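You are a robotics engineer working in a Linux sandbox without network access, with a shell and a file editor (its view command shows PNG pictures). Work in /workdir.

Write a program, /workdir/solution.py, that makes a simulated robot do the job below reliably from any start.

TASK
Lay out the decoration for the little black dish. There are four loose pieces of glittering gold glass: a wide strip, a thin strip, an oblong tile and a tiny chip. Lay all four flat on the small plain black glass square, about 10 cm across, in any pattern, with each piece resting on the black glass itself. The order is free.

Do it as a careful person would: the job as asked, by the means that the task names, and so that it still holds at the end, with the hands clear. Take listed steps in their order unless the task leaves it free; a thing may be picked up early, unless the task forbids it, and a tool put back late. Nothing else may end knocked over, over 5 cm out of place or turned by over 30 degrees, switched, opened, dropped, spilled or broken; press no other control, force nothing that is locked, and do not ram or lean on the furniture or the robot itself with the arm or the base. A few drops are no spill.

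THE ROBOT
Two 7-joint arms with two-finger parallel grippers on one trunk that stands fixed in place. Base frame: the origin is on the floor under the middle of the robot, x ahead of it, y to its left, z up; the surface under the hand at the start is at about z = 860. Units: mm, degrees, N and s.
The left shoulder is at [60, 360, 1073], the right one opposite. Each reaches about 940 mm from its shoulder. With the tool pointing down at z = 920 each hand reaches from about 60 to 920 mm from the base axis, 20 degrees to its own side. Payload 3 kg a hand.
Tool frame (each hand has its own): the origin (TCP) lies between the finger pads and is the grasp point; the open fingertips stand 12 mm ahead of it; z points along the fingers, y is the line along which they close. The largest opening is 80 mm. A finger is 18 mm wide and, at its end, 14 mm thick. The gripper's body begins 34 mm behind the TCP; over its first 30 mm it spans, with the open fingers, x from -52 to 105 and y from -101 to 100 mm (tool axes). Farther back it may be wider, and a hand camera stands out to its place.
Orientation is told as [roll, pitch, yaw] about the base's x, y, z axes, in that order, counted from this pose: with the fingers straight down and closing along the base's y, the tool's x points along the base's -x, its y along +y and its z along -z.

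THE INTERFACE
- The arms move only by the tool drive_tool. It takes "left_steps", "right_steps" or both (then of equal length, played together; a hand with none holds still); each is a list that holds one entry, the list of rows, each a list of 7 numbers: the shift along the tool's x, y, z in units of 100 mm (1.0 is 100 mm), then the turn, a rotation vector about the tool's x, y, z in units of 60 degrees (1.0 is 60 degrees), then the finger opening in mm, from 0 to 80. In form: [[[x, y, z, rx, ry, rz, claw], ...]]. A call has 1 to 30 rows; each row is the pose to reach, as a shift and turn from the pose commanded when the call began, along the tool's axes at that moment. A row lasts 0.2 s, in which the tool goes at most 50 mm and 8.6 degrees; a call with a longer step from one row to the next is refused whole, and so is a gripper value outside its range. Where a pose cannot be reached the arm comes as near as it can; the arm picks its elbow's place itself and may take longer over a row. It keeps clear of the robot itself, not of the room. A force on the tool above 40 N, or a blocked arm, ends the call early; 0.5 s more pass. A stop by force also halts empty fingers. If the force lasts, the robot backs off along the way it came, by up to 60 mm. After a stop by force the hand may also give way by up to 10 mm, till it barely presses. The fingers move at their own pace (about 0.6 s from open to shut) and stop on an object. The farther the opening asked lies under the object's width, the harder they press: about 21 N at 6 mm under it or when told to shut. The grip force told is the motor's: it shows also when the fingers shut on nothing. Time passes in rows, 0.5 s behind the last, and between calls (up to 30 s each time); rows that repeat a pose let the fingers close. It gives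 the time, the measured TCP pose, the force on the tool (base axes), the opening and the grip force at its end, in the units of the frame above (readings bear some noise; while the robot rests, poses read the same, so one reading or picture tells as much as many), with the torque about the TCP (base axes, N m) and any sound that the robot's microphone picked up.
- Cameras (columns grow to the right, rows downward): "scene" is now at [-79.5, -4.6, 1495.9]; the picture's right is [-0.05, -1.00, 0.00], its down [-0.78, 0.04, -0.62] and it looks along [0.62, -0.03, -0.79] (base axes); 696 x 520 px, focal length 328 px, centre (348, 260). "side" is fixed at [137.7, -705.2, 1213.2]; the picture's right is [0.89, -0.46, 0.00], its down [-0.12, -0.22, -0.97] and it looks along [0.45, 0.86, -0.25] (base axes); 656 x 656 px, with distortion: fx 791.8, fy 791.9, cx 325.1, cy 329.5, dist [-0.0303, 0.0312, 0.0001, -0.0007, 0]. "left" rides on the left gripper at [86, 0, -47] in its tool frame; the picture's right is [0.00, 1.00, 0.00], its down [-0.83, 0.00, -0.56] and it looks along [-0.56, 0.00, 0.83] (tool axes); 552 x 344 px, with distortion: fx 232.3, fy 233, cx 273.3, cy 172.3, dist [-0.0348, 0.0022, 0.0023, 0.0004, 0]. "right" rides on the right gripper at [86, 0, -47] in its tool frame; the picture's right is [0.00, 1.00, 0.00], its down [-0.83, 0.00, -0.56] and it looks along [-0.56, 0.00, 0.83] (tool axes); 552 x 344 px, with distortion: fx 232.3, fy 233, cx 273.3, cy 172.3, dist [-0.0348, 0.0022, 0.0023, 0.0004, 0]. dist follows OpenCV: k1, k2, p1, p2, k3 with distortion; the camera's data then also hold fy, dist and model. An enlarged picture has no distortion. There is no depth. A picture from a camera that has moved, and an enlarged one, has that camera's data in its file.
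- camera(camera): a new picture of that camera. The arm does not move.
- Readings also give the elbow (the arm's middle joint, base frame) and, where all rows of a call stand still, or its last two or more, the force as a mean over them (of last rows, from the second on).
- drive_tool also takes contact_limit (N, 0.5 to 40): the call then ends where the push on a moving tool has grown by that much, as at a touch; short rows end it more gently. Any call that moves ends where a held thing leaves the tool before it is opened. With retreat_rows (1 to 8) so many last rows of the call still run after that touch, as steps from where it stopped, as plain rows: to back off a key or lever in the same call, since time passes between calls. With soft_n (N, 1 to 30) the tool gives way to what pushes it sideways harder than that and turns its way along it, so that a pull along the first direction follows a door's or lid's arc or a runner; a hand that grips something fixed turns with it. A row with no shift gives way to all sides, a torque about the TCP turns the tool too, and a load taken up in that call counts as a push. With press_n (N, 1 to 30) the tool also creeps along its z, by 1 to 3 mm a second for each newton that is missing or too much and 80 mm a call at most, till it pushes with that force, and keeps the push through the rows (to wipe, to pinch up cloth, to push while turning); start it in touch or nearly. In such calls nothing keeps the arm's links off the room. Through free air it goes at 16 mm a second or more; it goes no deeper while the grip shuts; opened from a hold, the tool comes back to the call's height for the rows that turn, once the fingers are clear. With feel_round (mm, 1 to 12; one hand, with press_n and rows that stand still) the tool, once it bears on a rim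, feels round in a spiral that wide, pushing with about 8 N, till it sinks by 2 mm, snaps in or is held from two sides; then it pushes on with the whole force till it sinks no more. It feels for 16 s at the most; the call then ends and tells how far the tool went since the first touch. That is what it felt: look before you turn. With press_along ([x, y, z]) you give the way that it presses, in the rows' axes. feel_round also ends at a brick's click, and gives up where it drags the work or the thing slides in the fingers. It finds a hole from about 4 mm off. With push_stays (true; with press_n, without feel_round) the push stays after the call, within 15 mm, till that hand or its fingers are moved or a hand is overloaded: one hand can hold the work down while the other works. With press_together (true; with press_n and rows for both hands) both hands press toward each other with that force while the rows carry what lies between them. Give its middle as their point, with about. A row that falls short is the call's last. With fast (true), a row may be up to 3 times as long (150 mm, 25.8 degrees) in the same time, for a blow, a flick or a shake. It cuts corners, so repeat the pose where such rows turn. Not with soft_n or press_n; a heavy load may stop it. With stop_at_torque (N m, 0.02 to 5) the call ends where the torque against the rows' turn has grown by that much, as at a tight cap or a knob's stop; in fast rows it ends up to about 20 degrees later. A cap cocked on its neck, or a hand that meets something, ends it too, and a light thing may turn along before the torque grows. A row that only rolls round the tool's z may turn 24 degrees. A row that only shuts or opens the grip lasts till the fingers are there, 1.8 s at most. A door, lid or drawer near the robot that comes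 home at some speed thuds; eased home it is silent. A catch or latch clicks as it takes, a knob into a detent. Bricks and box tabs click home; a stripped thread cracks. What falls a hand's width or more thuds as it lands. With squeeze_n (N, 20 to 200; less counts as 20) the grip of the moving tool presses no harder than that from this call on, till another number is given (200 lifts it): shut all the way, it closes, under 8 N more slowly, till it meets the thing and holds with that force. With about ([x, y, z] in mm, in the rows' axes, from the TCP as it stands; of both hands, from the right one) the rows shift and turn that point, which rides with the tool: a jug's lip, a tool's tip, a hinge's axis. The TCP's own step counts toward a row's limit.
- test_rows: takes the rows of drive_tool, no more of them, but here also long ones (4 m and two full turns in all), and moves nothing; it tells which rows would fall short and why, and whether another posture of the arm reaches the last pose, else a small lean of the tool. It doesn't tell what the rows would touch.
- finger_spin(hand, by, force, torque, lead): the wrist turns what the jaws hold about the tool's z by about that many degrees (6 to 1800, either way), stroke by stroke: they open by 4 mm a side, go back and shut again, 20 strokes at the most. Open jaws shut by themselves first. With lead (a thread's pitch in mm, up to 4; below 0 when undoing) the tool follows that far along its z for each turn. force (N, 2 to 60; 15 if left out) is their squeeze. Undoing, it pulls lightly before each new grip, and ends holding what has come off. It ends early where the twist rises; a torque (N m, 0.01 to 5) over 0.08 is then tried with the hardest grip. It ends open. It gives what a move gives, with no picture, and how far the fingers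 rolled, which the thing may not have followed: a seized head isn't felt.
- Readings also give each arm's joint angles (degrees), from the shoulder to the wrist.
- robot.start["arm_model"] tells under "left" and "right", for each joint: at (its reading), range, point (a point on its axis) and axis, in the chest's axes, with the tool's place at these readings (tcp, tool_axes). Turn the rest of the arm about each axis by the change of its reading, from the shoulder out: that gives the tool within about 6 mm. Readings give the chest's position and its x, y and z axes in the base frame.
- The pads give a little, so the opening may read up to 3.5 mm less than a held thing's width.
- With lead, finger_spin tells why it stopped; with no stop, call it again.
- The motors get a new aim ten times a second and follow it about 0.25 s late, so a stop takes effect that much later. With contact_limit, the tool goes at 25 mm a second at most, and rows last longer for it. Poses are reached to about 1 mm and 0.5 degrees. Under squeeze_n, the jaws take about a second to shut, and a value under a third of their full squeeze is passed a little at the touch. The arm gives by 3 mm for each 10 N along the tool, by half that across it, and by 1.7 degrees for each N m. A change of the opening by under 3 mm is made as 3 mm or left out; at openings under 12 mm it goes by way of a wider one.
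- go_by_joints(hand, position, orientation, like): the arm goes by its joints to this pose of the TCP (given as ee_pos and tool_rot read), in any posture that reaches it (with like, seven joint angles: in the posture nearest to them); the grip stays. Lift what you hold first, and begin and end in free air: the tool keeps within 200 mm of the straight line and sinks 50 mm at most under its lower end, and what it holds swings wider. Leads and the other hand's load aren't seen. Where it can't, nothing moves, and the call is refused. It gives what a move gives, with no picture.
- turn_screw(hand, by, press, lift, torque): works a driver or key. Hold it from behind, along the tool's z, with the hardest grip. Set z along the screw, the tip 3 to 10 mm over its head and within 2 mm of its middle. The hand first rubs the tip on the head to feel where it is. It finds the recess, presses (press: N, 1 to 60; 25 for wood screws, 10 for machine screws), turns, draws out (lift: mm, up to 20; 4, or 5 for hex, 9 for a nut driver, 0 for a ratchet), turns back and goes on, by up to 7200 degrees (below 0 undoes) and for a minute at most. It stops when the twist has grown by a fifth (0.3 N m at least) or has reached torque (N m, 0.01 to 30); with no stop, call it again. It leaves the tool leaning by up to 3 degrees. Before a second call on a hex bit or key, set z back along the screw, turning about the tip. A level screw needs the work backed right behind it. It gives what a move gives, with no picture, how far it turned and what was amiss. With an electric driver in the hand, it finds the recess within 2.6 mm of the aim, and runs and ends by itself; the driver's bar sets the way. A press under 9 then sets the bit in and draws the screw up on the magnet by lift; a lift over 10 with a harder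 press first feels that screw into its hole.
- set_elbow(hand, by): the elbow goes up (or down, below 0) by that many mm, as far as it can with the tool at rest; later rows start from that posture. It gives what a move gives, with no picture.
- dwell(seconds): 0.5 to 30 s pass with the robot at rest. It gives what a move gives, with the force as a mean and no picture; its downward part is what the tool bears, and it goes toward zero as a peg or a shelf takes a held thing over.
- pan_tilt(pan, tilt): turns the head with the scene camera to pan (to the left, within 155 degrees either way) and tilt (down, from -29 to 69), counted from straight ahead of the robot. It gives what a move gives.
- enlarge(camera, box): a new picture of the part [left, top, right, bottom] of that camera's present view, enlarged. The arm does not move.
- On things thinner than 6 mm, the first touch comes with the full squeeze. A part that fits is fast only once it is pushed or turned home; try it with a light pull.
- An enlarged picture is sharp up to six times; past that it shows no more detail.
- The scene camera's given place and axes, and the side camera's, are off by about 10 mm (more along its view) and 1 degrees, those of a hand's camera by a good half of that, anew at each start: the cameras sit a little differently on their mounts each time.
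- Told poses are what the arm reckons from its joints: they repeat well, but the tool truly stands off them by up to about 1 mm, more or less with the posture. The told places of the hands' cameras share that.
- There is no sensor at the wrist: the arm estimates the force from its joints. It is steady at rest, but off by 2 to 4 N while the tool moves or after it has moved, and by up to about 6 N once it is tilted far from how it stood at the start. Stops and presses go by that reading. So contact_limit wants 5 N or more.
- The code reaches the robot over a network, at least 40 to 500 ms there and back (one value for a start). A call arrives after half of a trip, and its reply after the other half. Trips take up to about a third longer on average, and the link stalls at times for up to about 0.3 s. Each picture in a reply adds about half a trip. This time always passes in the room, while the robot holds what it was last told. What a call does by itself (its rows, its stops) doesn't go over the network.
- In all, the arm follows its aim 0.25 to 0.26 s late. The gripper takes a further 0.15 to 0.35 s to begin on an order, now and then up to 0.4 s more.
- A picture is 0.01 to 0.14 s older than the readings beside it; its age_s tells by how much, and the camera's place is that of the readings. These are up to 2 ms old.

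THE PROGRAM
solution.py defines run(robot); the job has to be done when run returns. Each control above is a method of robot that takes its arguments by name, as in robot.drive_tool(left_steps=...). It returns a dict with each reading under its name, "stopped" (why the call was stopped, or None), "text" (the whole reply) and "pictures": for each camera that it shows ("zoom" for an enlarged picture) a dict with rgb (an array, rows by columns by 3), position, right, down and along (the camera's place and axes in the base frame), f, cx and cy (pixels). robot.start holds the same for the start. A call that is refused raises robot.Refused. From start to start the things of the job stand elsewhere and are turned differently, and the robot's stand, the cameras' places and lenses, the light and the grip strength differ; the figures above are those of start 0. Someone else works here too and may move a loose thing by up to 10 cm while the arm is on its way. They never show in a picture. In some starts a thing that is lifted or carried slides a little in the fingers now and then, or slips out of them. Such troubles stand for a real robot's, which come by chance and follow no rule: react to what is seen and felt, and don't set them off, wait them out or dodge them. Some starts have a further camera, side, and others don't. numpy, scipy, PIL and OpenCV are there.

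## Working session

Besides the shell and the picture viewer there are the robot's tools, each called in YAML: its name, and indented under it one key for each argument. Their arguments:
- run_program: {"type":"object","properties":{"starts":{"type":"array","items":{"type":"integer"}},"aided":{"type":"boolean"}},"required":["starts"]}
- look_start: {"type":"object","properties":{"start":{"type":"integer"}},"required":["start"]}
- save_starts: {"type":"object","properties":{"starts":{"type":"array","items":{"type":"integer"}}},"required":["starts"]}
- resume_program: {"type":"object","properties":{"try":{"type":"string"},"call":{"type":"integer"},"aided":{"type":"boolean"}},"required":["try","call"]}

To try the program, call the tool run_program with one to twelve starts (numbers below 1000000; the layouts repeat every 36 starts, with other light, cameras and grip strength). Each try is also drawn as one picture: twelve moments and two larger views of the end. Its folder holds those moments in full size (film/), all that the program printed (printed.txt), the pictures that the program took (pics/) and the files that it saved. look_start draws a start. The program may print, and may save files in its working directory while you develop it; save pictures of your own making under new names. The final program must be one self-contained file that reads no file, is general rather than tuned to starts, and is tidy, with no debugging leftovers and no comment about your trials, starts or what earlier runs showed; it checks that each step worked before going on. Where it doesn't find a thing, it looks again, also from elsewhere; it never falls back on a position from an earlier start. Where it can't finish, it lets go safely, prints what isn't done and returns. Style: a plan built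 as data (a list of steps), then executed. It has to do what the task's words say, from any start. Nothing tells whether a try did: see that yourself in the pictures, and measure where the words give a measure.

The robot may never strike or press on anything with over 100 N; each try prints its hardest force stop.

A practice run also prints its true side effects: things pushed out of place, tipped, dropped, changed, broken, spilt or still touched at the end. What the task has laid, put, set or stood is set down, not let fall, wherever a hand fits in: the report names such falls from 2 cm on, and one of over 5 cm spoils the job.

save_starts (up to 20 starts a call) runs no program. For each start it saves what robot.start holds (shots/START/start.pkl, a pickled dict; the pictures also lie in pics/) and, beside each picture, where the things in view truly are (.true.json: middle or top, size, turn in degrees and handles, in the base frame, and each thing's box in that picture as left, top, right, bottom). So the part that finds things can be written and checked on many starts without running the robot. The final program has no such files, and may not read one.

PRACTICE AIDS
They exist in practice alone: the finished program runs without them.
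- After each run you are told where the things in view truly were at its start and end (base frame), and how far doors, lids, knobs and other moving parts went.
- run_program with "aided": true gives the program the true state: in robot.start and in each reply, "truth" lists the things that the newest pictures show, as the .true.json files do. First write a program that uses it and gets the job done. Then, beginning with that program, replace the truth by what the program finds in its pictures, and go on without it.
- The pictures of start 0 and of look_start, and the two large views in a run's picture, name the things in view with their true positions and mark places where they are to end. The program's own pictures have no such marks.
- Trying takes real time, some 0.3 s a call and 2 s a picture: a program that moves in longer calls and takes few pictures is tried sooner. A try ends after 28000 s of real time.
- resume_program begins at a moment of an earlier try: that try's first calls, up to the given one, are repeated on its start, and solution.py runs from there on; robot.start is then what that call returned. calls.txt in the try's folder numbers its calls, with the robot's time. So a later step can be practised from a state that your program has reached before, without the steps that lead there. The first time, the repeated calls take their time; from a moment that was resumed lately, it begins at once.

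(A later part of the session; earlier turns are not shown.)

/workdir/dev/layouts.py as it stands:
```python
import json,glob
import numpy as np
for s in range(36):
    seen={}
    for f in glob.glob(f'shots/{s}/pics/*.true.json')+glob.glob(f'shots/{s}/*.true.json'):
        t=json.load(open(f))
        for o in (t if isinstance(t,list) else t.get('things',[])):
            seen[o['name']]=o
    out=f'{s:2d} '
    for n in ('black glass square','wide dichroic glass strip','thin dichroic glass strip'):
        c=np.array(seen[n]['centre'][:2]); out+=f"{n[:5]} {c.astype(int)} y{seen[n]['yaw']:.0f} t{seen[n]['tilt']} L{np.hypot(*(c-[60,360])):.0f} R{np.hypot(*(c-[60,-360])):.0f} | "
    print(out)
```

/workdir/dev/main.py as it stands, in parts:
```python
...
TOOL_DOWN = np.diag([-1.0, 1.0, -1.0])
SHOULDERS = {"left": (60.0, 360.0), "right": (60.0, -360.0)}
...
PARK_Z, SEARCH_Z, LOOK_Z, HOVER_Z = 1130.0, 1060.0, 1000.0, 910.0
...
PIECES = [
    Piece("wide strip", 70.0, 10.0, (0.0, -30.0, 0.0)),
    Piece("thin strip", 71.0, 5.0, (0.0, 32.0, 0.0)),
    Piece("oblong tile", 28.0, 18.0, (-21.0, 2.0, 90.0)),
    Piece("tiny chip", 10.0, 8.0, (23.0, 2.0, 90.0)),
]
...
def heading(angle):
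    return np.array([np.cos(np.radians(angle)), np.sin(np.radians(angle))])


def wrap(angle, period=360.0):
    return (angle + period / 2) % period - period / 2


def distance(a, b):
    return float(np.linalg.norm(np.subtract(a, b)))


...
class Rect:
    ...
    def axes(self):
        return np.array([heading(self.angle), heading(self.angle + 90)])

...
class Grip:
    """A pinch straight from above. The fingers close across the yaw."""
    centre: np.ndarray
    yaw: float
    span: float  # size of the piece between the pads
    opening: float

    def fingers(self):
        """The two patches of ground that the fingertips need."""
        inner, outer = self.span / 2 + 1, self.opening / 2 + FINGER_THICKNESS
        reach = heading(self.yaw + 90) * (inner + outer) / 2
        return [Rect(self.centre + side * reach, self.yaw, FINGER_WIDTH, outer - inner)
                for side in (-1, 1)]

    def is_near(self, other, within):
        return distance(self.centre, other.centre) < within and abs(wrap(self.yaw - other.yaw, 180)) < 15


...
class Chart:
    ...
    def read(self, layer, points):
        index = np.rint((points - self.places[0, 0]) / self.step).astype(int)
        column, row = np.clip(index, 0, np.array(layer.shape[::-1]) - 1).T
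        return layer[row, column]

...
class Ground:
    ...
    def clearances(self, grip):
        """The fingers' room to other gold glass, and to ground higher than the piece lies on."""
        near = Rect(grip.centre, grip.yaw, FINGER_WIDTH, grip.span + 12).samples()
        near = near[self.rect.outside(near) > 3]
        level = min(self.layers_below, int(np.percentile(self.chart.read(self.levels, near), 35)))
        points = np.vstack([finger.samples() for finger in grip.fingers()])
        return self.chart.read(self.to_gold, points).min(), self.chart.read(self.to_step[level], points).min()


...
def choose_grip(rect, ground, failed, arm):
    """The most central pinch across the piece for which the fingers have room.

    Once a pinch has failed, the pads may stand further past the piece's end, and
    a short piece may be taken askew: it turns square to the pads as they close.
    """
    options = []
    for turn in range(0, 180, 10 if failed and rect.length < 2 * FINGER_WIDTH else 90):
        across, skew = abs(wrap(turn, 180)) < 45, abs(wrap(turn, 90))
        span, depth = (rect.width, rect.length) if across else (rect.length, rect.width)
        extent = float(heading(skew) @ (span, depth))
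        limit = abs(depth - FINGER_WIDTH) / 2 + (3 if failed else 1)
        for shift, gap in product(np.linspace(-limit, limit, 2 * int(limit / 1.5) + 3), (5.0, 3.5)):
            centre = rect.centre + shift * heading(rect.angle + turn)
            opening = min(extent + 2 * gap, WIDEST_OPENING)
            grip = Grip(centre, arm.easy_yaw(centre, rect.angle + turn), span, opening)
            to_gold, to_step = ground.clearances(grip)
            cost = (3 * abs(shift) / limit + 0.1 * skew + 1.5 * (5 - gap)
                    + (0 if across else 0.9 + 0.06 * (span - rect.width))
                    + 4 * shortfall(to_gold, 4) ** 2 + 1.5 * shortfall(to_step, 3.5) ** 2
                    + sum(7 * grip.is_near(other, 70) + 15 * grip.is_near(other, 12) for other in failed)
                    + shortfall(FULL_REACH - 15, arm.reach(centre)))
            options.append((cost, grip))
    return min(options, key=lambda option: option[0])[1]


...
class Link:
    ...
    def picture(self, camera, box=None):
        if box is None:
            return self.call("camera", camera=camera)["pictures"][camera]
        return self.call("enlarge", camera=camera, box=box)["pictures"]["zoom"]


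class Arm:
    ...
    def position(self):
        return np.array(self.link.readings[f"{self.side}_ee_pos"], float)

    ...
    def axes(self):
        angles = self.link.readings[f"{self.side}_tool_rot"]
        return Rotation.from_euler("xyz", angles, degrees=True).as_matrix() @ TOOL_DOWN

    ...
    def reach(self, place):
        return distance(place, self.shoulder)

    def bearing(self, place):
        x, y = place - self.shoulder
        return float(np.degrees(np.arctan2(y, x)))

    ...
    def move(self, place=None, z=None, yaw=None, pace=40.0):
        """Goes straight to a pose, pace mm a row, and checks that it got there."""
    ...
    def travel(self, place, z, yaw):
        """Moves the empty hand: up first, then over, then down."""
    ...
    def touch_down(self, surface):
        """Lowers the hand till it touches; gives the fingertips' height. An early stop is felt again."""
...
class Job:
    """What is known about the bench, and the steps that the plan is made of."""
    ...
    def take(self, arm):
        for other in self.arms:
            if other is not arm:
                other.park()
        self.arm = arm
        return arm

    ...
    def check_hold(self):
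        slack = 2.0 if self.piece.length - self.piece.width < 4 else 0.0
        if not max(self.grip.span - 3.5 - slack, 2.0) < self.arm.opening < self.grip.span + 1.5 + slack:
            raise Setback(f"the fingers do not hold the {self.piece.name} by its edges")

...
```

View /workdir/view/c22.png

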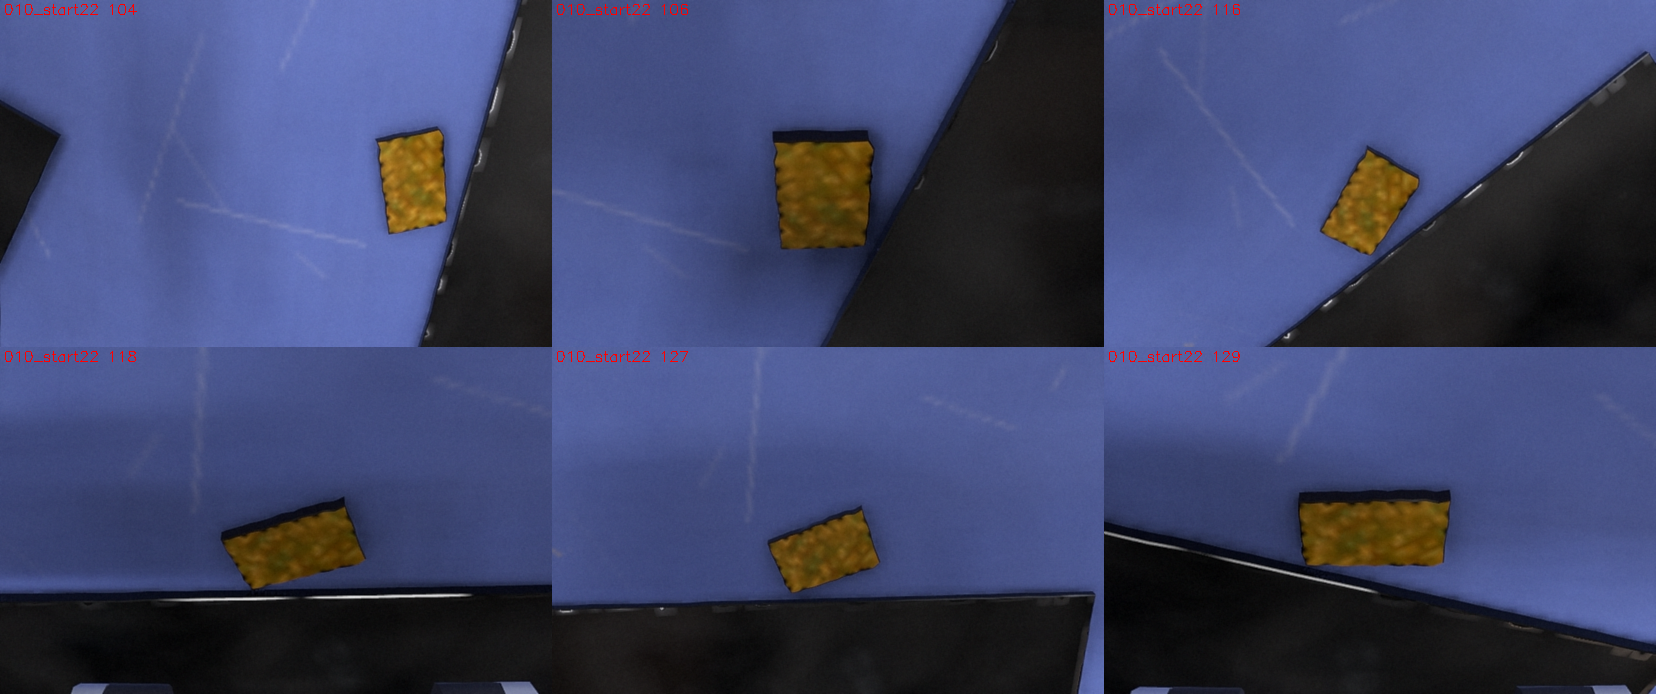

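```bash
cd /workdir && python3 - <<'EOF'
s=open('dev/main.py').read()
def rep(a,b,n=1):
    global s
    assert s.count(a)==n,(a,s.count(a))
    s=s.replace(a,b)
rep('''    span: float  # size of the piece between the pads
''','''    span: float  # size of the piece between the pads, once it is square to them
    extent: float  # the same as the piece lies, which may be askew
''')
rep('''inner, outer = self.span / 2 + 1,''','''inner, outer = self.extent / 2 + 1,''')
rep('''FINGER_WIDTH, grip.span + 12)''','''FINGER_WIDTH, grip.extent + 12)''')
rep('''rect.angle + turn), span, opening)''','''rect.angle + turn), span, extent, opening)''')
rep('''    Once a pinch has failed, the pads may stand further past the piece's end, and
    a short piece may be taken askew: it turns square to the pads as they close.
''','''    Once a pinch has failed, the pads may stand further past the piece's end,
    and a short piece may be taken askew.
''')
rep('''        slack = 2.0 if self.piece.length - self.piece.width < 4 else 0.0
        if not max(self.grip.span - 3.5 - slack, 2.0) < self.arm.opening < self.grip.span + 1.5 + slack:
''','''        slack = 2.0 if self.piece.length - self.piece.width < 4 else 0.0  # its sides may be mixed up
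        if not max(self.grip.span - 3.5 - slack, 2.0) < self.arm.opening < self.grip.extent + 1.5 + slack:
''')
open('dev/main.py','w').write(s)
EOF
python3 dev/layouts.py | cut -c1-150 | head -40; grep -h "TRUTH black glass square" runs/00[5-8]*/trace.txt | wc -l; for d in runs/00[5-9]*; do n=$(grep -c "TRUTH black glass square" $d/trace.txt 2>/dev/null); if [ "${n:-0}" -gt 1 ]; then echo $d $(grep "TRUTH black glass square" $d/trace.txt | sed 's/.*square //'); fi; done
```

```text
 0 black [347 111] y51 t0 L380 R552 | wide  [ 647 -143] y57 t0 L773 R626 | thin  [675  15] y45 t0 L705 R720 | 
 1 black [303  -5] y42 t0 L438 R430 | wide  [596 -73] y127 t0 L689 R608 | thin  [625 -35] y45 t0 L689 R652 | 
 2 black [323 120] y-84 t0 L356 R547 | wide  [ 563 -115] y132 t0 L692 R559 | thin  [625 -35] y45 t0 L689 R652 | 
 3 black [445 -10] y-29 t0 L534 R520 | wide  [735 -62] y37 t0 L796 R738 | thin  [675  15] y45 t0 L705 R720 | 
 4 black [326 248] y-80 t0 L289 R664 | wide  [ 553 -149] y-29 t0 L709 R536 | thin  [625 -35] y45 t0 L689 R652 | 
 5 black [ 411 -124] y171 t0 L598 R423 | wide  [ 592 -136] y153 t0 L727 R577 | thin  [675 -85] y45 t0 L759 R674 | 
 6 black [601 151] y-90 t0 L580 R744 | wide  [673 -59] y133 t0 L743 R683 | thin  [675  15] y45 t0 L705 R720 | 
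 7 black [380  16] y152 t0 L470 R494 | wide  [ 585 -277] y-7 t0 L825 R532 | thin  [675 -85] y45 t0 L759 R674 | 
 8 black [429 131] y16 t0 L434 R614 | wide  [ 551 -214] y-67 t0 L755 R512 | thin  [675 -35] y45 t0 L731 R696 | 
 9 black [465 -17] y139 t0 L553 R531 | wide  [ 676 -101] y-150 t0 L769 R668 | thin  [775  15] y45 t0 L794 R807 | 
10 black [376 -17] y-54 t0 L492 R466 | wide  [540 -45] y-39 t0 L628 R574 | thin  [625  15] y45 t0 L662 R678 | 
11 black [350  10] y-127 t0 L455 R470 | wide  [560 -78] y27 t0 L665 R574 | thin  [675  15] y45 t0 L705 R720 | 
12 black [349 -57] y29 t0 L507 R419 | wide  [572 -61] y120 t0 L663 R593 | thin  [675  15] y45 t0 L705 R720 | 
13 black [337  84] y109 t0 L391 R523 | wide  [ 663 -169] y-104 t0 L802 R633 | thin  [ 625 -135] y45 t0 L751 R608 | 
14 black [365  66] y-156 t0 L424 R524 | wide  [ 580 -144] y-20 t0 L724 R563 | thin  [625  15] y45 t0 L662 R678 | 
15 black [417 -37] y-27 t0 L534 R481 | wide  [681  54] y-81 t0 L692 R746 | thin  [675 115] y45 t0 L662 R777 | 
16 black [379 -35] y-36 t0 L508 R455 | wide  [577 -45] y-18 t0 L657 R605 | thin  [675 -35] y45 t0 L731 R696 | 
17 black [393 292] y-134 t0 L340 R732 | wide  [ 566 -145] y-51 t0 L715 R550 | thin  [625 -35] y45 t0 L689 R652 | 
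18 black [432  88] y-126 t0 L461 R582 | wide  [ 749 -168] y178 t0 L868 R715 | thin  [675 -85] y45 t0 L759 R674 | 
19 black [473  58] y119 t0 L512 R588 | wide  [544 -79] y168 t0 L653 R560 | thin  [ 625 -135] y45 t0 L751 R608 | 
20 black [418 -40] y-98 t0 L537 R480 | wide  [609 -96] y5 t0 L714 R609 | thin  [675 -85] y45 t0 L759 R674 | 
21 black [361 168] y-13 t0 L357 R608 | wide  [ 582 -256] y99 t0 L807 R532 | thin  [675 -85] y45 t0 L759 R674 | 
22 black [359 -99] y-29 t0 L548 R397 | wide  [603 -97] y63 t0 L710 R603 | thin  [675 -85] y45 t0 L759 R674 | 
23 black [ 463 -107] y104 t0 L617 R476 | wide  [690 -39] y-7 t0 L746 R707 | thin  [775  15] y45 t0 L794 R807 | 
24 black [530 158] y-124 t0 L512 R699 | wide  [ 655 -202] y-103 t0 L818 R616 | thin  [675 -35] y45 t0 L731 R696 | 
25 black [465 -83] y86 t0 L600 R491 | wide  [669  35] y-5 t0 L690 R726 | thin  [725  65] y45 t0 L727 R789 | 
26 black [312 174] y68 t0 L313 R590 | wide  [ 540 -208] y63 t0 L744 R503 | thin  [625 -35] y45 t0 L689 R652 | 
27 black [366  23] y-129 t0 L455 R490 | wide  [516 -41] y103 t0 L607 R557 | thin  [625  15] y45 t0 L662 R678 | 
28 black [547 226] y66 t0 L505 R762 | wide  [ 739 -274] y153 t0 L929 R684 | thin  [775 -85] y45 t0 L842 R766 | 
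29 black [540  87] y0 t0 L552 R656 | wide  [ 466 -169] y-54 t4 L667 R449 | thin  [ 625 -135] y45 t0 L751 R608 | 
30 black [503 173] y-143 t0 L481 R693 | wide  [764 -77] y98 t0 L829 R759 | thin  [725 -35] y45 t0 L773 R740 | 
31 black [550 121] y108 t0 L545 R687 | wide  [656 -81] y82 t0 L741 R658 | thin  [625 -35] y45 t0 L689 R652 | 
32 black [320 252] y-169 t0 L282 R665 | wide  [ 583 -130] y82 t0 L717 R571 | thin  [625 -35] y45 t0 L689 R652 | 
33 black [319 -20] y-169 t0 L460 R427 | wide  [ 715 -180] y3 t0 L849 R679 | thin  [625 -85] y45 t0 L719 R628 | 
34 black [538 152] y170 t0 L521 R700 | wide  [ 520 -137] y-38 t0 L677 R511 | thin  [625 -35] y45 t0 L689 R652 | 
35 black [ 327 -149] y3 t0 L575 R340 | wide  [ 825 -172] y-170 t3 L932 R788 | thin  [675 -85] y45 t0 L759 R674 | 
36
runs/006_start29 ([540.0, 87.0, 861.0], 0.0, 0) ([492.0, 62.0, 861.0], -1.0, 0) ([494.0, 62.0, 861.0], -1.0, 0)
runs/006_start4 ([326.0, 248.0, 861.0], -80.0, 0) ([367.0, 298.0, 861.0], -80.0, 0)
runs/007_start33 ([319.0, -20.0, 861.0], -169.0, 0) ([318.0, -95.0, 861.0], -168.0, 0)
runs/007_start5 ([411.0, -124.0, 861.0], 171.0, 0) ([418.0, -204.0, 861.0], 169.0, 0)
runs/008_start47 ([350.0, 10.0, 861.0], -127.0, 0) ([431.0, 53.0, 861.0], -124.0, 0)
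runs/009_start27 ([366.0, 23.0, 861.0], -129.0, 0) ([277.0, 50.0, 861.0], -132.0, 0)
```

```bash
cd /workdir && cat > dev/survey.py <<'EOF'


def run(robot):
    job=Job(robot); out=open('survey.txt','w')
    arm=job.take(job.arms[1]); arm.travel(np.array([520.,0.]),960,38)
    for y in (140,200,260,320,380):
        row=[]
        for x in (250,290,330,400,480):
            p=np.array([x,y],float); cell=''
            for turn in (-85,0,85):
                yaw=arm.bearing(p)+turn
                level=Rotation.from_euler('z',yaw,degrees=True).as_matrix()@TOOL_DOWN
                t=Rotation.from_matrix(arm.axes.T@level).as_rotvec(degrees=True)
                sh=np.linspace(0,1,16)[1:]
                rows=np.column_stack([np.outer(sh,np.append(p,880)-arm.position)@arm.axes/100,np.outer(sh,t)/60,np.full(15,30.)]).tolist()
                r=robot.test_rows(right_steps=[rows]); print(x,y,turn,r['text'][:400],file=out)
                cell+='-' if 'short' in r['text'] and 'no row' not in r['text'].lower() and 'none' not in r['text'].lower() else '+'
            row.append(f'{x},{y}(R{arm.reach(p):.0f}):{cell}')
        print(*row)
EOF
cat dev/main.py dev/survey.py > solution.py
```

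```text
(no output)
```

run_program:
  starts: [32]
  aided: true

```text
start 32: the program ran to its end; ended at 35 s after 78 calls; force stops 0; side effects: none; picture: runs/011_start32/film.png
truly, at the start (base frame, mm): wide dichroic glass strip middle [583.0, -130.0, 864.0], turned 82.0 degrees; black glass square middle [320.0, 252.0, 861.0], turned -169.0 degrees; thin dichroic glass strip middle [625.0, -35.0, 864.0], turned 45.0 degrees; dichroic glass tile middle [613.0, -13.0, 864.0], turned -123.0 degrees; small dichroic glass chip middle [613.0, -33.0, 864.0], turned 166.0 degrees; big black glass sheet middle [614.0, -157.0, 861.0], turned -90.0 degrees; big white glass sheet middle [726.0, -279.0, 864.0], turned -90.0 degrees; turquoise frit jar lid middle [800.0, -475.0, 965.0], turned -152.0 degrees; clear glass strip middle [600.0, 445.0, 869.0], turned -87.0 degrees; white glass square middle [535.0, -485.0, 861.0], turned -88.0 degrees; gridded cutting board middle [620.0, 445.0, 864.0], turned -90.0 degrees; turquoise frit jar middle [800.0, -475.0, 915.0], turned -152.0 degrees; vanilla frit jar lid middle [785.0, -580.0, 945.0], turned -85.0 degrees; teaspoon middle [705.0, -540.0, 867.0], turned -87.0 degrees; glass scoring wheel middle [814.0, 370.0, 868.0], turned -82.0 degrees; narrow glue brush middle [875.0, -149.0, 864.0], turned -92.0 degrees
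truly, at the end (base frame, mm): wide dichroic glass strip middle [583.0, -130.0, 864.0], turned 82.0 degrees; black glass square middle [320.0, 252.0, 861.0], turned -169.0 degrees; thin dichroic glass strip middle [625.0, -35.0, 864.0], turned 45.0 degrees; dichroic glass tile middle [613.0, -13.0, 864.0], turned -123.0 degrees; small dichroic glass chip middle [613.0, -33.0, 864.0], turned 166.0 degrees; big black glass sheet middle [614.0, -157.0, 861.0], turned -90.0 degrees; long clear glass sheet middle [809.0, 57.0, 864.0], turned 53.0 degrees; measuring jug middle [545.0, 765.0, 932.0], turned -90.0 degrees; big white glass sheet middle [726.0, -279.0, 864.0], turned -90.0 degrees; clear glass strip middle [600.0, 445.0, 869.0], turned -87.0 degrees; narrow glue brush middle [875.0, -149.0, 864.0], turned -92.0 degrees; gridded cutting board middle [620.0, 445.0, 864.0], turned -90.0 degrees; wide wash brush middle [915.0, -29.0, 864.0], turned -88.0 degrees; glass grinder plug middle [520.0, 944.0, 938.0], turned 0.0 degrees; grinder switch middle [685.0, 760.0, 899.0], turned to -13.0 degrees (shut -13.0, open 13.0)
truly, parts that move: grinder switch turns from -13 (shut) to 13 (open) degrees: -13 at the start, -13 to -13 on the way, -13 at the end
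250,140(R535):+++ 290,140(R550):+++ 330,140(R568):+++ 400,140(R605):+++ 480,140(R653):+++
250,200(R591):+++ 290,200(R605):+++ 330,200(R622):+++ 400,200(R655):+++ 480,200(R700):+++
250,260(R648):+++ 290,260(R661):+++ 330,260(R676):+++ 400,260(R707):+++ 480,260(R749):+++
250,320(R706):+++ 290,320(R718):+++ 330,320(R732):+++ 400,320(R760):+++ 480,320(R799):+++
250,380(R764):--- 290,380(R775):+++ 330,380(R788):+++ 400,380(R814):--- 480,380(R851):---
```

```bash
cd /workdir && cut -c1-230 runs/011_start32/survey.txt | awk '{k=$0; sub(/^[0-9]+ [0-9]+ -?[0-9]+ /,"",k); if(!(k in s)){s[k]=1; print}}' | head -20
```

```text
250 140 -85 every row is in reach
250 380 -85 right hand would fall short: row 15 (row 15: the arm would meet the other arm; short by 21.0 mm and 2.0 degrees; no clear posture reaches the last pose from here; it does with the tool turned by [12.0, 9.0, 0.0] degree
250 380 0 right hand would fall short: row 15 (row 15: the arm would meet the other arm; short by 21.0 mm and 2.0 degrees; no clear posture reaches the last pose from here; it does with the tool turned by [26.0, 15.0, 0.0] degrees
250 380 85 right hand would fall short: row 15 (row 15: the arm would meet the other arm; short by 21.0 mm and 5.0 degrees; no clear posture reaches the last pose from here; it does with the tool turned by [14.0, 6.0, 0.0] degrees
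400 380 -85 right hand would fall short: row 15 (row 15: the arm is stretched; short by 9.0 mm and 1.0 degrees; no clear posture reaches the last pose from here; it does with the tool turned by [27.0, 13.0, 0.0] degrees about the 
400 380 0 right hand would fall short: row 15 (row 15: the arm is stretched; short by 10.0 mm and 1.0 degrees; no clear posture reaches the last pose from here; it does with the tool turned by [28.0, 10.0, 0.0] degrees about the b
400 380 85 right hand would fall short: row 15 (row 15: the arm is stretched; short by 10.0 mm and 3.0 degrees; no clear posture reaches the last pose from here; it does with the tool turned by [26.0, -15.0, 0.0] degrees about the
480 380 -85 right hand would fall short: row 14, 15 (row 14: the arm is stretched; short by 28.0 mm and 4.0 degrees; no clear posture reaches the last pose from here)
480 380 0 right hand would fall short: row 13, 14, 15 (row 13: the arm is stretched; short by 3.0 mm and 0.0 degrees; no clear posture reaches the last pose from here)
480 380 85 right hand would fall short: row 13, 14, 15 (row 13: the arm is stretched; short by 4.0 mm and 1.0 degrees; no clear posture reaches the last pose from here)
```

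```bash
cd /workdir && cat > dev/cfgC.py <<'EOF'
FAR=[False]
def INJECT(p,rng):
    if FAR[0]: return
    i=PIECES.index(p)
    if i==1: yield ('drop','on',0,(rng.uniform(-15,15),rng.uniform(-3,6)))
    if i==2: yield ('drop','on',int(rng.integers(2)),(rng.uniform(-15,15),rng.uniform(-6,6)))
    if i==3: yield ('drop','on',int(rng.integers(2)),(rng.uniform(-25,25),rng.choice([-1,1])*rng.uniform(2,6)))
_run3=run
def run(robot):
    t=next(t for t in robot.start['truth'] if t['name']=='black glass square'); c=np.array(t['centre'][:2],float)
    if distance(c,SHOULDERS['right'])>740:
        FAR[0]=True
        job=Job(robot); arm=job.take(job.arms[0]); a=55+wrap(t['yaw']-55,90); d=heading(a); arm.claw=20
        arm.travel(c-68*d,HOVER_Z,a); arm.move(z=880,pace=8); arm.touch_down(860); arm.move(z=arm.position[2]+1)
        arm.move(c+20*d,pace=5); arm.move(c+10*d,pace=5); arm.move(z=1000,pace=20)
        class R:
            Refused=robot.Refused
            def __getattr__(s,n): return getattr(robot,n)
        r=R(); pics={s:job.link.picture(s) for s in ('left','right')}
        r.start={**job.link.readings,'pictures':pics,'truth':robot.start['truth']}
        return _run3(r)
    _run3(robot)
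EOF
cat dev/main.py dev/recorder.py dev/inject.py dev/cfgC.py > solution.py && python3 -c "import solution" && echo ok
```

```text
ok
```

run_program:
  starts: [28,10,14,16]
  aided: true

```text
start 28: the program ran to its end; ended at 462 s after 219 calls; force stops 0; side effects: square black was pushed out of place; picture: runs/012_start28/film.png
truly, at the start (base frame, mm): wide dichroic glass strip middle [739.0, -274.0, 864.0], turned 153.0 degrees; black glass square middle [547.0, 226.0, 861.0], turned 66.0 degrees; thin dichroic glass strip middle [775.0, -85.0, 864.0], turned 45.0 degrees; dichroic glass tile middle [763.0, -63.0, 864.0], turned -123.0 degrees; small dichroic glass chip middle [763.0, -83.0, 864.0], turned 166.0 degrees; clear glass strip middle [750.0, 395.0, 869.0], turned -87.0 degrees; big black glass sheet middle [764.0, -207.0, 861.0], turned -90.0 degrees; gridded cutting board middle [770.0, 395.0, 864.0], turned -90.0 degrees; white glass square middle [685.0, -535.0, 861.0], turned -88.0 degrees
truly, at the end (base frame, mm): wide dichroic glass strip middle [597.0, 297.0, 864.0], turned -105.0 degrees; black glass square middle [568.0, 305.0, 861.0], turned 74.0 degrees; thin dichroic glass strip middle [537.0, 312.0, 864.0], turned 75.0 degrees; dichroic glass tile middle [562.0, 285.0, 864.0], turned 165.0 degrees; small dichroic glass chip middle [573.0, 327.0, 864.0], turned 163.0 degrees; measuring jug middle [695.0, 715.0, 932.0], turned -90.0 degrees; white glass square middle [685.0, -535.0, 861.0], turned -88.0 degrees; clear glass square middle [685.0, -655.0, 861.0], turned -93.0 degrees
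setback (lay the wide strip): the wide strip is passed on to the other hand
done: lay the wide strip
setback (lay the thin strip): the thin strip is passed on to the other hand
done: lay the thin strip
setback (lay the oblong tile): the oblong tile is passed on to the other hand
done: lay the oblong tile
setback (lay the tiny chip): the tiny chip is passed on to the other hand
done: lay the tiny chip
done: take the hands away
all four pieces lie flat on the black square
calls 209

start 10: the program crashed; ended at 241 s after 140 calls; force stops 0; side effects: dichro tile is still touched; picture: runs/012_start10/film.png
truly, at the start (base frame, mm): wide dichroic glass strip middle [540.0, -45.0, 864.0], turned -39.0 degrees; black glass square middle [376.0, -17.0, 861.0], turned -54.0 degrees; thin dichroic glass strip middle [625.0, 15.0, 864.0], turned 45.0 degrees; dichroic glass tile middle [613.0, 37.0, 864.0], turned -123.0 degrees; small dichroic glass chip middle [613.0, 17.0, 864.0], turned 166.0 degrees; big black glass sheet middle [614.0, -107.0, 861.0], turned -90.0 degrees; big white glass sheet middle [726.0, -229.0, 864.0], turned -90.0 degrees; white glass square middle [535.0, -435.0, 861.0], turned -88.0 degrees; long clear glass sheet middle [809.0, 107.0, 864.0], turned 53.0 degrees; marker pen middle [865.0, 380.0, 869.0], turned -78.0 degrees; glass scoring wheel middle [814.0, 420.0, 868.0], turned -82.0 degrees; clear glass strip middle [600.0, 495.0, 869.0], turned -87.0 degrees; gridded cutting board middle [620.0, 495.0, 864.0], turned -90.0 degrees; turquoise frit jar lid middle [800.0, -425.0, 965.0], turned -152.0 degrees; kiln wash jar lid middle [1000.0, 80.0, 944.0], turned -90.0 degrees; turquoise frit jar middle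 [800.0, -425.0, 915.0], turned -152.0 degrees
truly, at the end (base frame, mm): wide dichroic glass strip middle [394.0, -42.0, 864.0], turned 36.0 degrees; black glass square middle [376.0, -17.0, 861.0], turned -54.0 degrees; thin dichroic glass strip middle [387.0, -49.0, 867.0], turned 40.0 degrees; dichroic glass tile middle [614.0, 37.0, 876.0], turned -121.0 degrees; small dichroic glass chip middle [613.0, 17.0, 864.0], turned 166.0 degrees; big black glass sheet middle [614.0, -107.0, 861.0], turned -90.0 degrees; long clear glass sheet middle [809.0, 107.0, 864.0], turned 53.0 degrees; big white glass sheet middle [726.0, -229.0, 864.0], turned -90.0 degrees; narrow glue brush middle [875.0, -99.0, 864.0], turned -92.0 degrees; clear glass square middle [535.0, -555.0, 861.0], turned -93.0 degrees; white glass square middle [535.0, -435.0, 861.0], turned -88.0 degrees; fused white glass blank middle [522.0, -805.0, 863.0], turned -92.0 degrees; rinse glass middle [1010.0, -40.0, 908.0], turned -90.0 degrees; glue pot middle [995.0, -155.0, 886.0], turned -90.0 degrees; glue pot lid middle [995.0, -155.0, 909.0], turned -90.0 degrees; frit cup middle [715.0, -635.0, 888.0], turned -90.0 degrees
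truly, parts that move: running pliers handle turns from 0 (shut) to 13 (open) degrees: 13 at the start, 13 to 13 on the way, 13 at the end; spray bottle trigger turns from 0 (shut) to 20 (open) degrees: -0 at the start, -0 to -0 on the way, -0 at the end
done: lay the wide strip
INJECT ('drop', 'on', 0, (-7.860846741441103, -1.9158082864074246)) [389. -49.]
setback (lay the thin strip): injected slip
put off (lay the thin strip): the thin strip is not to be seen
Traceback (most recent call last):
  File "solution.py", line 1077, in run
    try: _run(robot)
         ~~~~^^^^^^^
  File "solution.py", line 1031, in run
    attempt(job, task)
    ~~~~~~~^^^^^^^^^^^
  File "solution.py", line 1013, in attempt
    step(job)
    ~~~~^^^^^
  File "solution.py", line 1101, in carry
    elif f[1]=='on': spot=job.on_square[PIECES[f[2]]].world(f[3])
                          ~~~~~~~~~~~~~^^^^^^^^^^^^^^
KeyError: Piece(name='thin strip', length=71.0, width=5.0, slot=(0.0, 32.0, 0.0))
calls 140
Traceback (most recent call last):
  File "solution.py", line 1145, in run
    _run3(robot)
    ~~~~~^^^^^^^
  File "solution.py", line 1123, in run
    _run2(robot)
    ~~~~~^^^^^^^
  File "solution.py", line 1077, in run
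    try: _run(robot)
         ~~~~^^^^^^^
  File "solution.py", line 1031, in run
    attempt(job, task)
    ~~~~~~~^^^^^^^^^^^
  File "solution.py", line 1013, in attempt
    step(job)
    ~~~~^^^^^
  File "solution.py", line 1101, in carry
    elif f[1]=='on': spot=job.on_square[PIECES[f[2]]].world(f[3])
                          ~~~~~~~~~~~~~^^^^^^^^^^^^^^
KeyError: Piece(name='thin strip', length=71.0, width=5.0, slot=(0.0, 32.0, 0.0))

start 14: the program ran to its end; ended at 1336 s after 716 calls; force stops 0; side effects: none; picture: runs/012_start14/film.png
truly, at the start (base frame, mm): wide dichroic glass strip middle [580.0, -144.0, 864.0], turned -20.0 degrees; black glass square middle [365.0, 66.0, 861.0], turned -156.0 degrees; thin dichroic glass strip middle [625.0, 15.0, 864.0], turned 45.0 degrees; dichroic glass tile middle [613.0, 37.0, 864.0], turned -123.0 degrees; small dichroic glass chip middle [613.0, 17.0, 864.0], turned 166.0 degrees; big black glass sheet middle [614.0, -107.0, 861.0], turned -90.0 degrees; clear glass strip middle [600.0, 495.0, 869.0], turned -87.0 degrees; big white glass sheet middle [726.0, -229.0, 864.0], turned -90.0 degrees; gridded cutting board middle [620.0, 495.0, 864.0], turned -90.0 degrees; turquoise frit jar lid middle [800.0, -425.0, 965.0], turned -152.0 degrees; long clear glass sheet middle [809.0, 107.0, 864.0], turned 53.0 degrees; glass scoring wheel middle [814.0, 420.0, 868.0], turned -82.0 degrees; white glass square middle [535.0, -435.0, 861.0], turned -88.0 degrees; turquoise frit jar middle [800.0, -425.0, 915.0], turned -152.0 degrees; marker pen middle [865.0, 380.0, 869.0], turned -78.0 degrees; narrow glue brush middle [875.0, -99.0, 864.0], turned -92.0 degrees
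truly, at the end (base frame, mm): wide dichroic glass strip middle [377.0, 39.0, 864.0], turned 24.0 degrees; black glass square middle [365.0, 66.0, 861.0], turned -156.0 degrees; thin dichroic glass strip middle [371.0, 23.0, 864.0], turned 27.0 degrees; dichroic glass tile middle [366.0, 35.0, 867.0], turned 179.0 degrees; small dichroic glass chip middle [394.0, 43.0, 867.0], turned 140.0 degrees; clear glass square middle [535.0, -555.0, 861.0], turned -93.0 degrees; white glass square middle [535.0, -435.0, 861.0], turned -88.0 degrees; clear glass strip middle [600.0, 495.0, 869.0], turned -87.0 degrees; measuring jug middle [545.0, 815.0, 932.0], turned -90.0 degrees; gridded cutting board middle [620.0, 495.0, 864.0], turned -90.0 degrees; fused white glass blank middle [522.0, -805.0, 863.0], turned -92.0 degrees; frit cup middle [715.0, -635.0, 888.0], turned -90.0 degrees; teaspoon middle [705.0, -490.0, 867.0], turned -87.0 degrees
truly, parts that move: running pliers handle turns from 0 (shut) to 13 (open) degrees: 13 at the start, 13 to 13 on the way, 13 at the end; spray bottle trigger turns from 0 (shut) to 20 (open) degrees: -0 at the start, -0 to -0 on the way, -0 at the end
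done: lay the wide strip
INJECT ('drop', 'on', 0, (-12.638024464697049, -0.545948192504488)) [367.  33.]
setback (lay the thin strip): injected slip
put off (lay the thin strip): the thin strip is not to be seen
INJECT ('drop', 'on', 0, (-11.542839460871093, 2.9591232413295376)) [366.  36.]
setback (lay the oblong tile): injected slip
put off (lay the oblong tile): the oblong tile is not to be seen
INJECT ('drop', 'on', 0, (17.371955609393545, np.float64(-3.2369604695685834))) [394.  43.]
setback (lay the tiny chip): injected slip
setback (lay the tiny chip): a finger came down on something beside the tiny chip
put off (lay the tiny chip): the tiny chip is not to be seen
put off (lay the thin strip): the thin strip is not to be seen
put off (lay the oblong tile): the oblong tile is not to be seen
setback (lay the tiny chip): the tiny chip has moved
put off (lay the tiny chip): the tiny chip is not to be seen
put off (lay the thin strip): the thin strip is not to be seen
put off (lay the oblong tile): the oblong tile is not to be seen
setback (lay the tiny chip): the tiny chip does not show where it was
put off (lay the tiny chip): the tiny chip is not to be seen
done: take the hands away
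not done: thin strip, oblong tile, tiny chip
calls 716

start 16: the program ran to its end; ended at 637 s after 363 calls; force stops 0; side effects: dichro chip tipped; picture: runs/012_start16/film.png
truly, at the start (base frame, mm): wide dichroic glass strip middle [577.0, -45.0, 864.0], turned -18.0 degrees; black glass square middle [379.0, -35.0, 861.0], turned -36.0 degrees; thin dichroic glass strip middle [675.0, -35.0, 864.0], turned 45.0 degrees; dichroic glass tile middle [663.0, -13.0, 864.0], turned -123.0 degrees; small dichroic glass chip middle [663.0, -33.0, 864.0], turned 166.0 degrees; big black glass sheet middle [664.0, -157.0, 861.0], turned -90.0 degrees; big white glass sheet middle [776.0, -279.0, 864.0], turned -90.0 degrees; white glass square middle [585.0, -485.0, 861.0], turned -88.0 degrees; turquoise frit jar lid middle [850.0, -475.0, 965.0], turned -152.0 degrees; turquoise frit jar middle [850.0, -475.0, 915.0], turned -152.0 degrees; clear glass square middle [585.0, -605.0, 861.0], turned -93.0 degrees; teaspoon middle [755.0, -540.0, 867.0], turned -87.0 degrees; long clear glass sheet middle [859.0, 57.0, 864.0], turned 53.0 degrees; clear glass strip middle [650.0, 445.0, 869.0], turned -87.0 degrees; vanilla frit jar lid middle [835.0, -580.0, 945.0], turned -85.0 degrees; gridded cutting board middle [670.0, 445.0, 864.0], turned -90.0 degrees
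truly, at the end (base frame, mm): wide dichroic glass strip middle [404.0, -52.0, 864.0], turned -127.0 degrees; black glass square middle [379.0, -35.0, 861.0], turned -36.0 degrees; thin dichroic glass strip middle [350.0, -15.0, 864.0], turned -126.0 degrees; dichroic glass tile middle [372.0, -54.0, 864.0], turned -34.0 degrees; small dichroic glass chip middle [352.0, 7.0, 864.0], turned -33.0 degrees; clear glass square middle [585.0, -605.0, 861.0], turned -93.0 degrees; white glass square middle [585.0, -485.0, 861.0], turned -88.0 degrees; measuring jug middle [595.0, 765.0, 932.0], turned -90.0 degrees; clear glass strip middle [650.0, 445.0, 869.0], turned -87.0 degrees; gridded cutting board middle [670.0, 445.0, 864.0], turned -90.0 degrees; fused white glass blank middle [572.0, -855.0, 863.0], turned -92.0 degrees
truly, parts that move: running pliers handle turns from 0 (shut) to 13 (open) degrees: 13 at the start, 13 to 13 on the way, 13 at the end; grinder switch turns from -13 (shut) to 13 (open) degrees: -13 at the start, -13 to -13 on the way, -13 at the end; spray bottle trigger turns from 0 (shut) to 20 (open) degrees: -0 at the start, -0 to -0 on the way, -0 at the end
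done: lay the wide strip
INJECT ('drop', 'on', 0, (14.715840635534835, 1.458098861902556)) [412. -40.]
setback (lay the thin strip): injected slip
done: lay the thin strip
INJECT ('drop', 'on', 1, (-13.658330763190202, 3.9816622428354673)) [341. -27.]
setback (lay the oblong tile): injected slip
setback (lay the oblong tile): a finger came down on something beside the oblong tile
done: lay the oblong tile
INJECT ('drop', 'on', 1, (19.760524218639205, np.float64(2.420418016787185))) [359.   2.]
setback (lay the tiny chip): injected slip
put off (lay the tiny chip): the tiny chip is not to be seen
put off (lay the tiny chip): the tiny chip is not to be seen
put off (lay the tiny chip): the tiny chip is not to be seen
done: take the hands away
not done: tiny chip
calls 363
```

```bash
cd /workdir && cp dev/main.py solution.py && python3 - <<'EOF'
import ast,re
s=open('solution.py').read(); t=ast.parse(s)
names=[n.name for n in ast.walk(t) if isinstance(n,(ast.FunctionDef,ast.ClassDef))]
names+= [x.id for n in t.body if isinstance(n,ast.Assign) for tg in n.targets for x in ast.walk(tg) if isinstance(x,ast.Name)]
names+= [a.asname or a.name for n in t.body if isinstance(n,(ast.Import,ast.ImportFrom)) for a in n.names]
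names+= list({n.attr for n in ast.walk(t) if isinstance(n,ast.Attribute) and isinstance(n.ctx,ast.Store)})
print('used once only:',[n for n in set(names) if len(re.findall(r'\b'+n+r'\b',s))<2])
print('lines',s.count('\n'),'longest',max(map(len,s.splitlines())))
print('suspect words:',re.findall(r'(?i)truth|open\(|pickle|trial|debug|start \d|INJECT',s))
EOF
python3 -c "import solution" && echo imports; sed -n '/^def choose_grip/,/^def choose_place/p' solution.py; sed -n '/^# -* the plan/,$p' solution.py
```

```text
used once only: ['run']
lines 1033 longest 115
suspect words: []
imports
def choose_grip(rect, ground, failed, arm):
    """The most central pinch across the piece for which the fingers have room.

    Once a pinch has failed, the pads may stand further past the piece's end,
    and a short piece may be taken askew.
    """
    options = []
    for turn in range(0, 180, 10 if failed and rect.length < 2 * FINGER_WIDTH else 90):
        across, skew = abs(wrap(turn, 180)) < 45, abs(wrap(turn, 90))
        span, depth = (rect.width, rect.length) if across else (rect.length, rect.width)
        extent = float(heading(skew) @ (span, depth))
        limit = abs(depth - FINGER_WIDTH) / 2 + (3 if failed else 1)
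        for shift, gap in product(np.linspace(-limit, limit, 2 * int(limit / 1.5) + 3), (5.0, 3.5)):
            centre = rect.centre + shift * heading(rect.angle + turn)
            opening = min(extent + 2 * gap, WIDEST_OPENING)
            grip = Grip(centre, arm.easy_yaw(centre, rect.angle + turn), span, extent, opening)
            to_gold, to_step = ground.clearances(grip)
            cost = (3 * abs(shift) / limit + 0.1 * skew + 1.5 * (5 - gap)
                    + (0 if across else 0.9 + 0.06 * (span - rect.width))
                    + 4 * shortfall(to_gold, 4) ** 2 + 1.5 * shortfall(to_step, 3.5) ** 2
                    + sum(7 * grip.is_near(other, 70) + 15 * grip.is_near(other, 12) for other in failed)
                    + shortfall(FULL_REACH - 15, arm.reach(centre)))
            options.append((cost, grip))
    return min(options, key=lambda option: option[0])[1]


def choose_place(piece, grip, offset, square, others, arm):
# ------------------------------------------------------------------ the plan

@dataclass(frozen=True)
class Task:
    title: str
    steps: tuple
    piece: Piece = None


LAYING_STEPS = (Job.find_square, Job.locate, Job.plan_route, Job.approach,
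                Job.pick, Job.carry, Job.set_down, Job.confirm)


def build_plan():
    """Every piece is laid; later rounds take up only what does not lie well by then."""
    laying = [Task(f"lay the {piece.name}", LAYING_STEPS, piece) for piece in PIECES]
    return laying * ROUNDS + [Task("take the hands away", (Job.park,))]


def attempt(job, task):
    """Runs a task's steps, and begins it anew after a setback."""
    job.piece = task.piece
    for _ in range(TRIES_PER_TASK):
        try:
            for step in task.steps:
                step(job)
            print(f"done: {task.title}")
            return
        except NotFound as setback:
            print(f"put off ({task.title}): {setback}")
            return
        except Setback as setback:
            print(f"setback ({task.title}): {setback}")
        try:
            job.recover()
        except Setback as setback:
            print(f"setback (free the hand): {setback}")


def run(robot):
    job = Job(robot)
    for task in build_plan():
        if task.piece not in job.laid:
            attempt(job, task)
    missing = [piece.name for piece in PIECES if piece not in job.laid]
    print(f"not done: {', '.join(missing)}" if missing else "all four pieces lie flat on the black square")
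```

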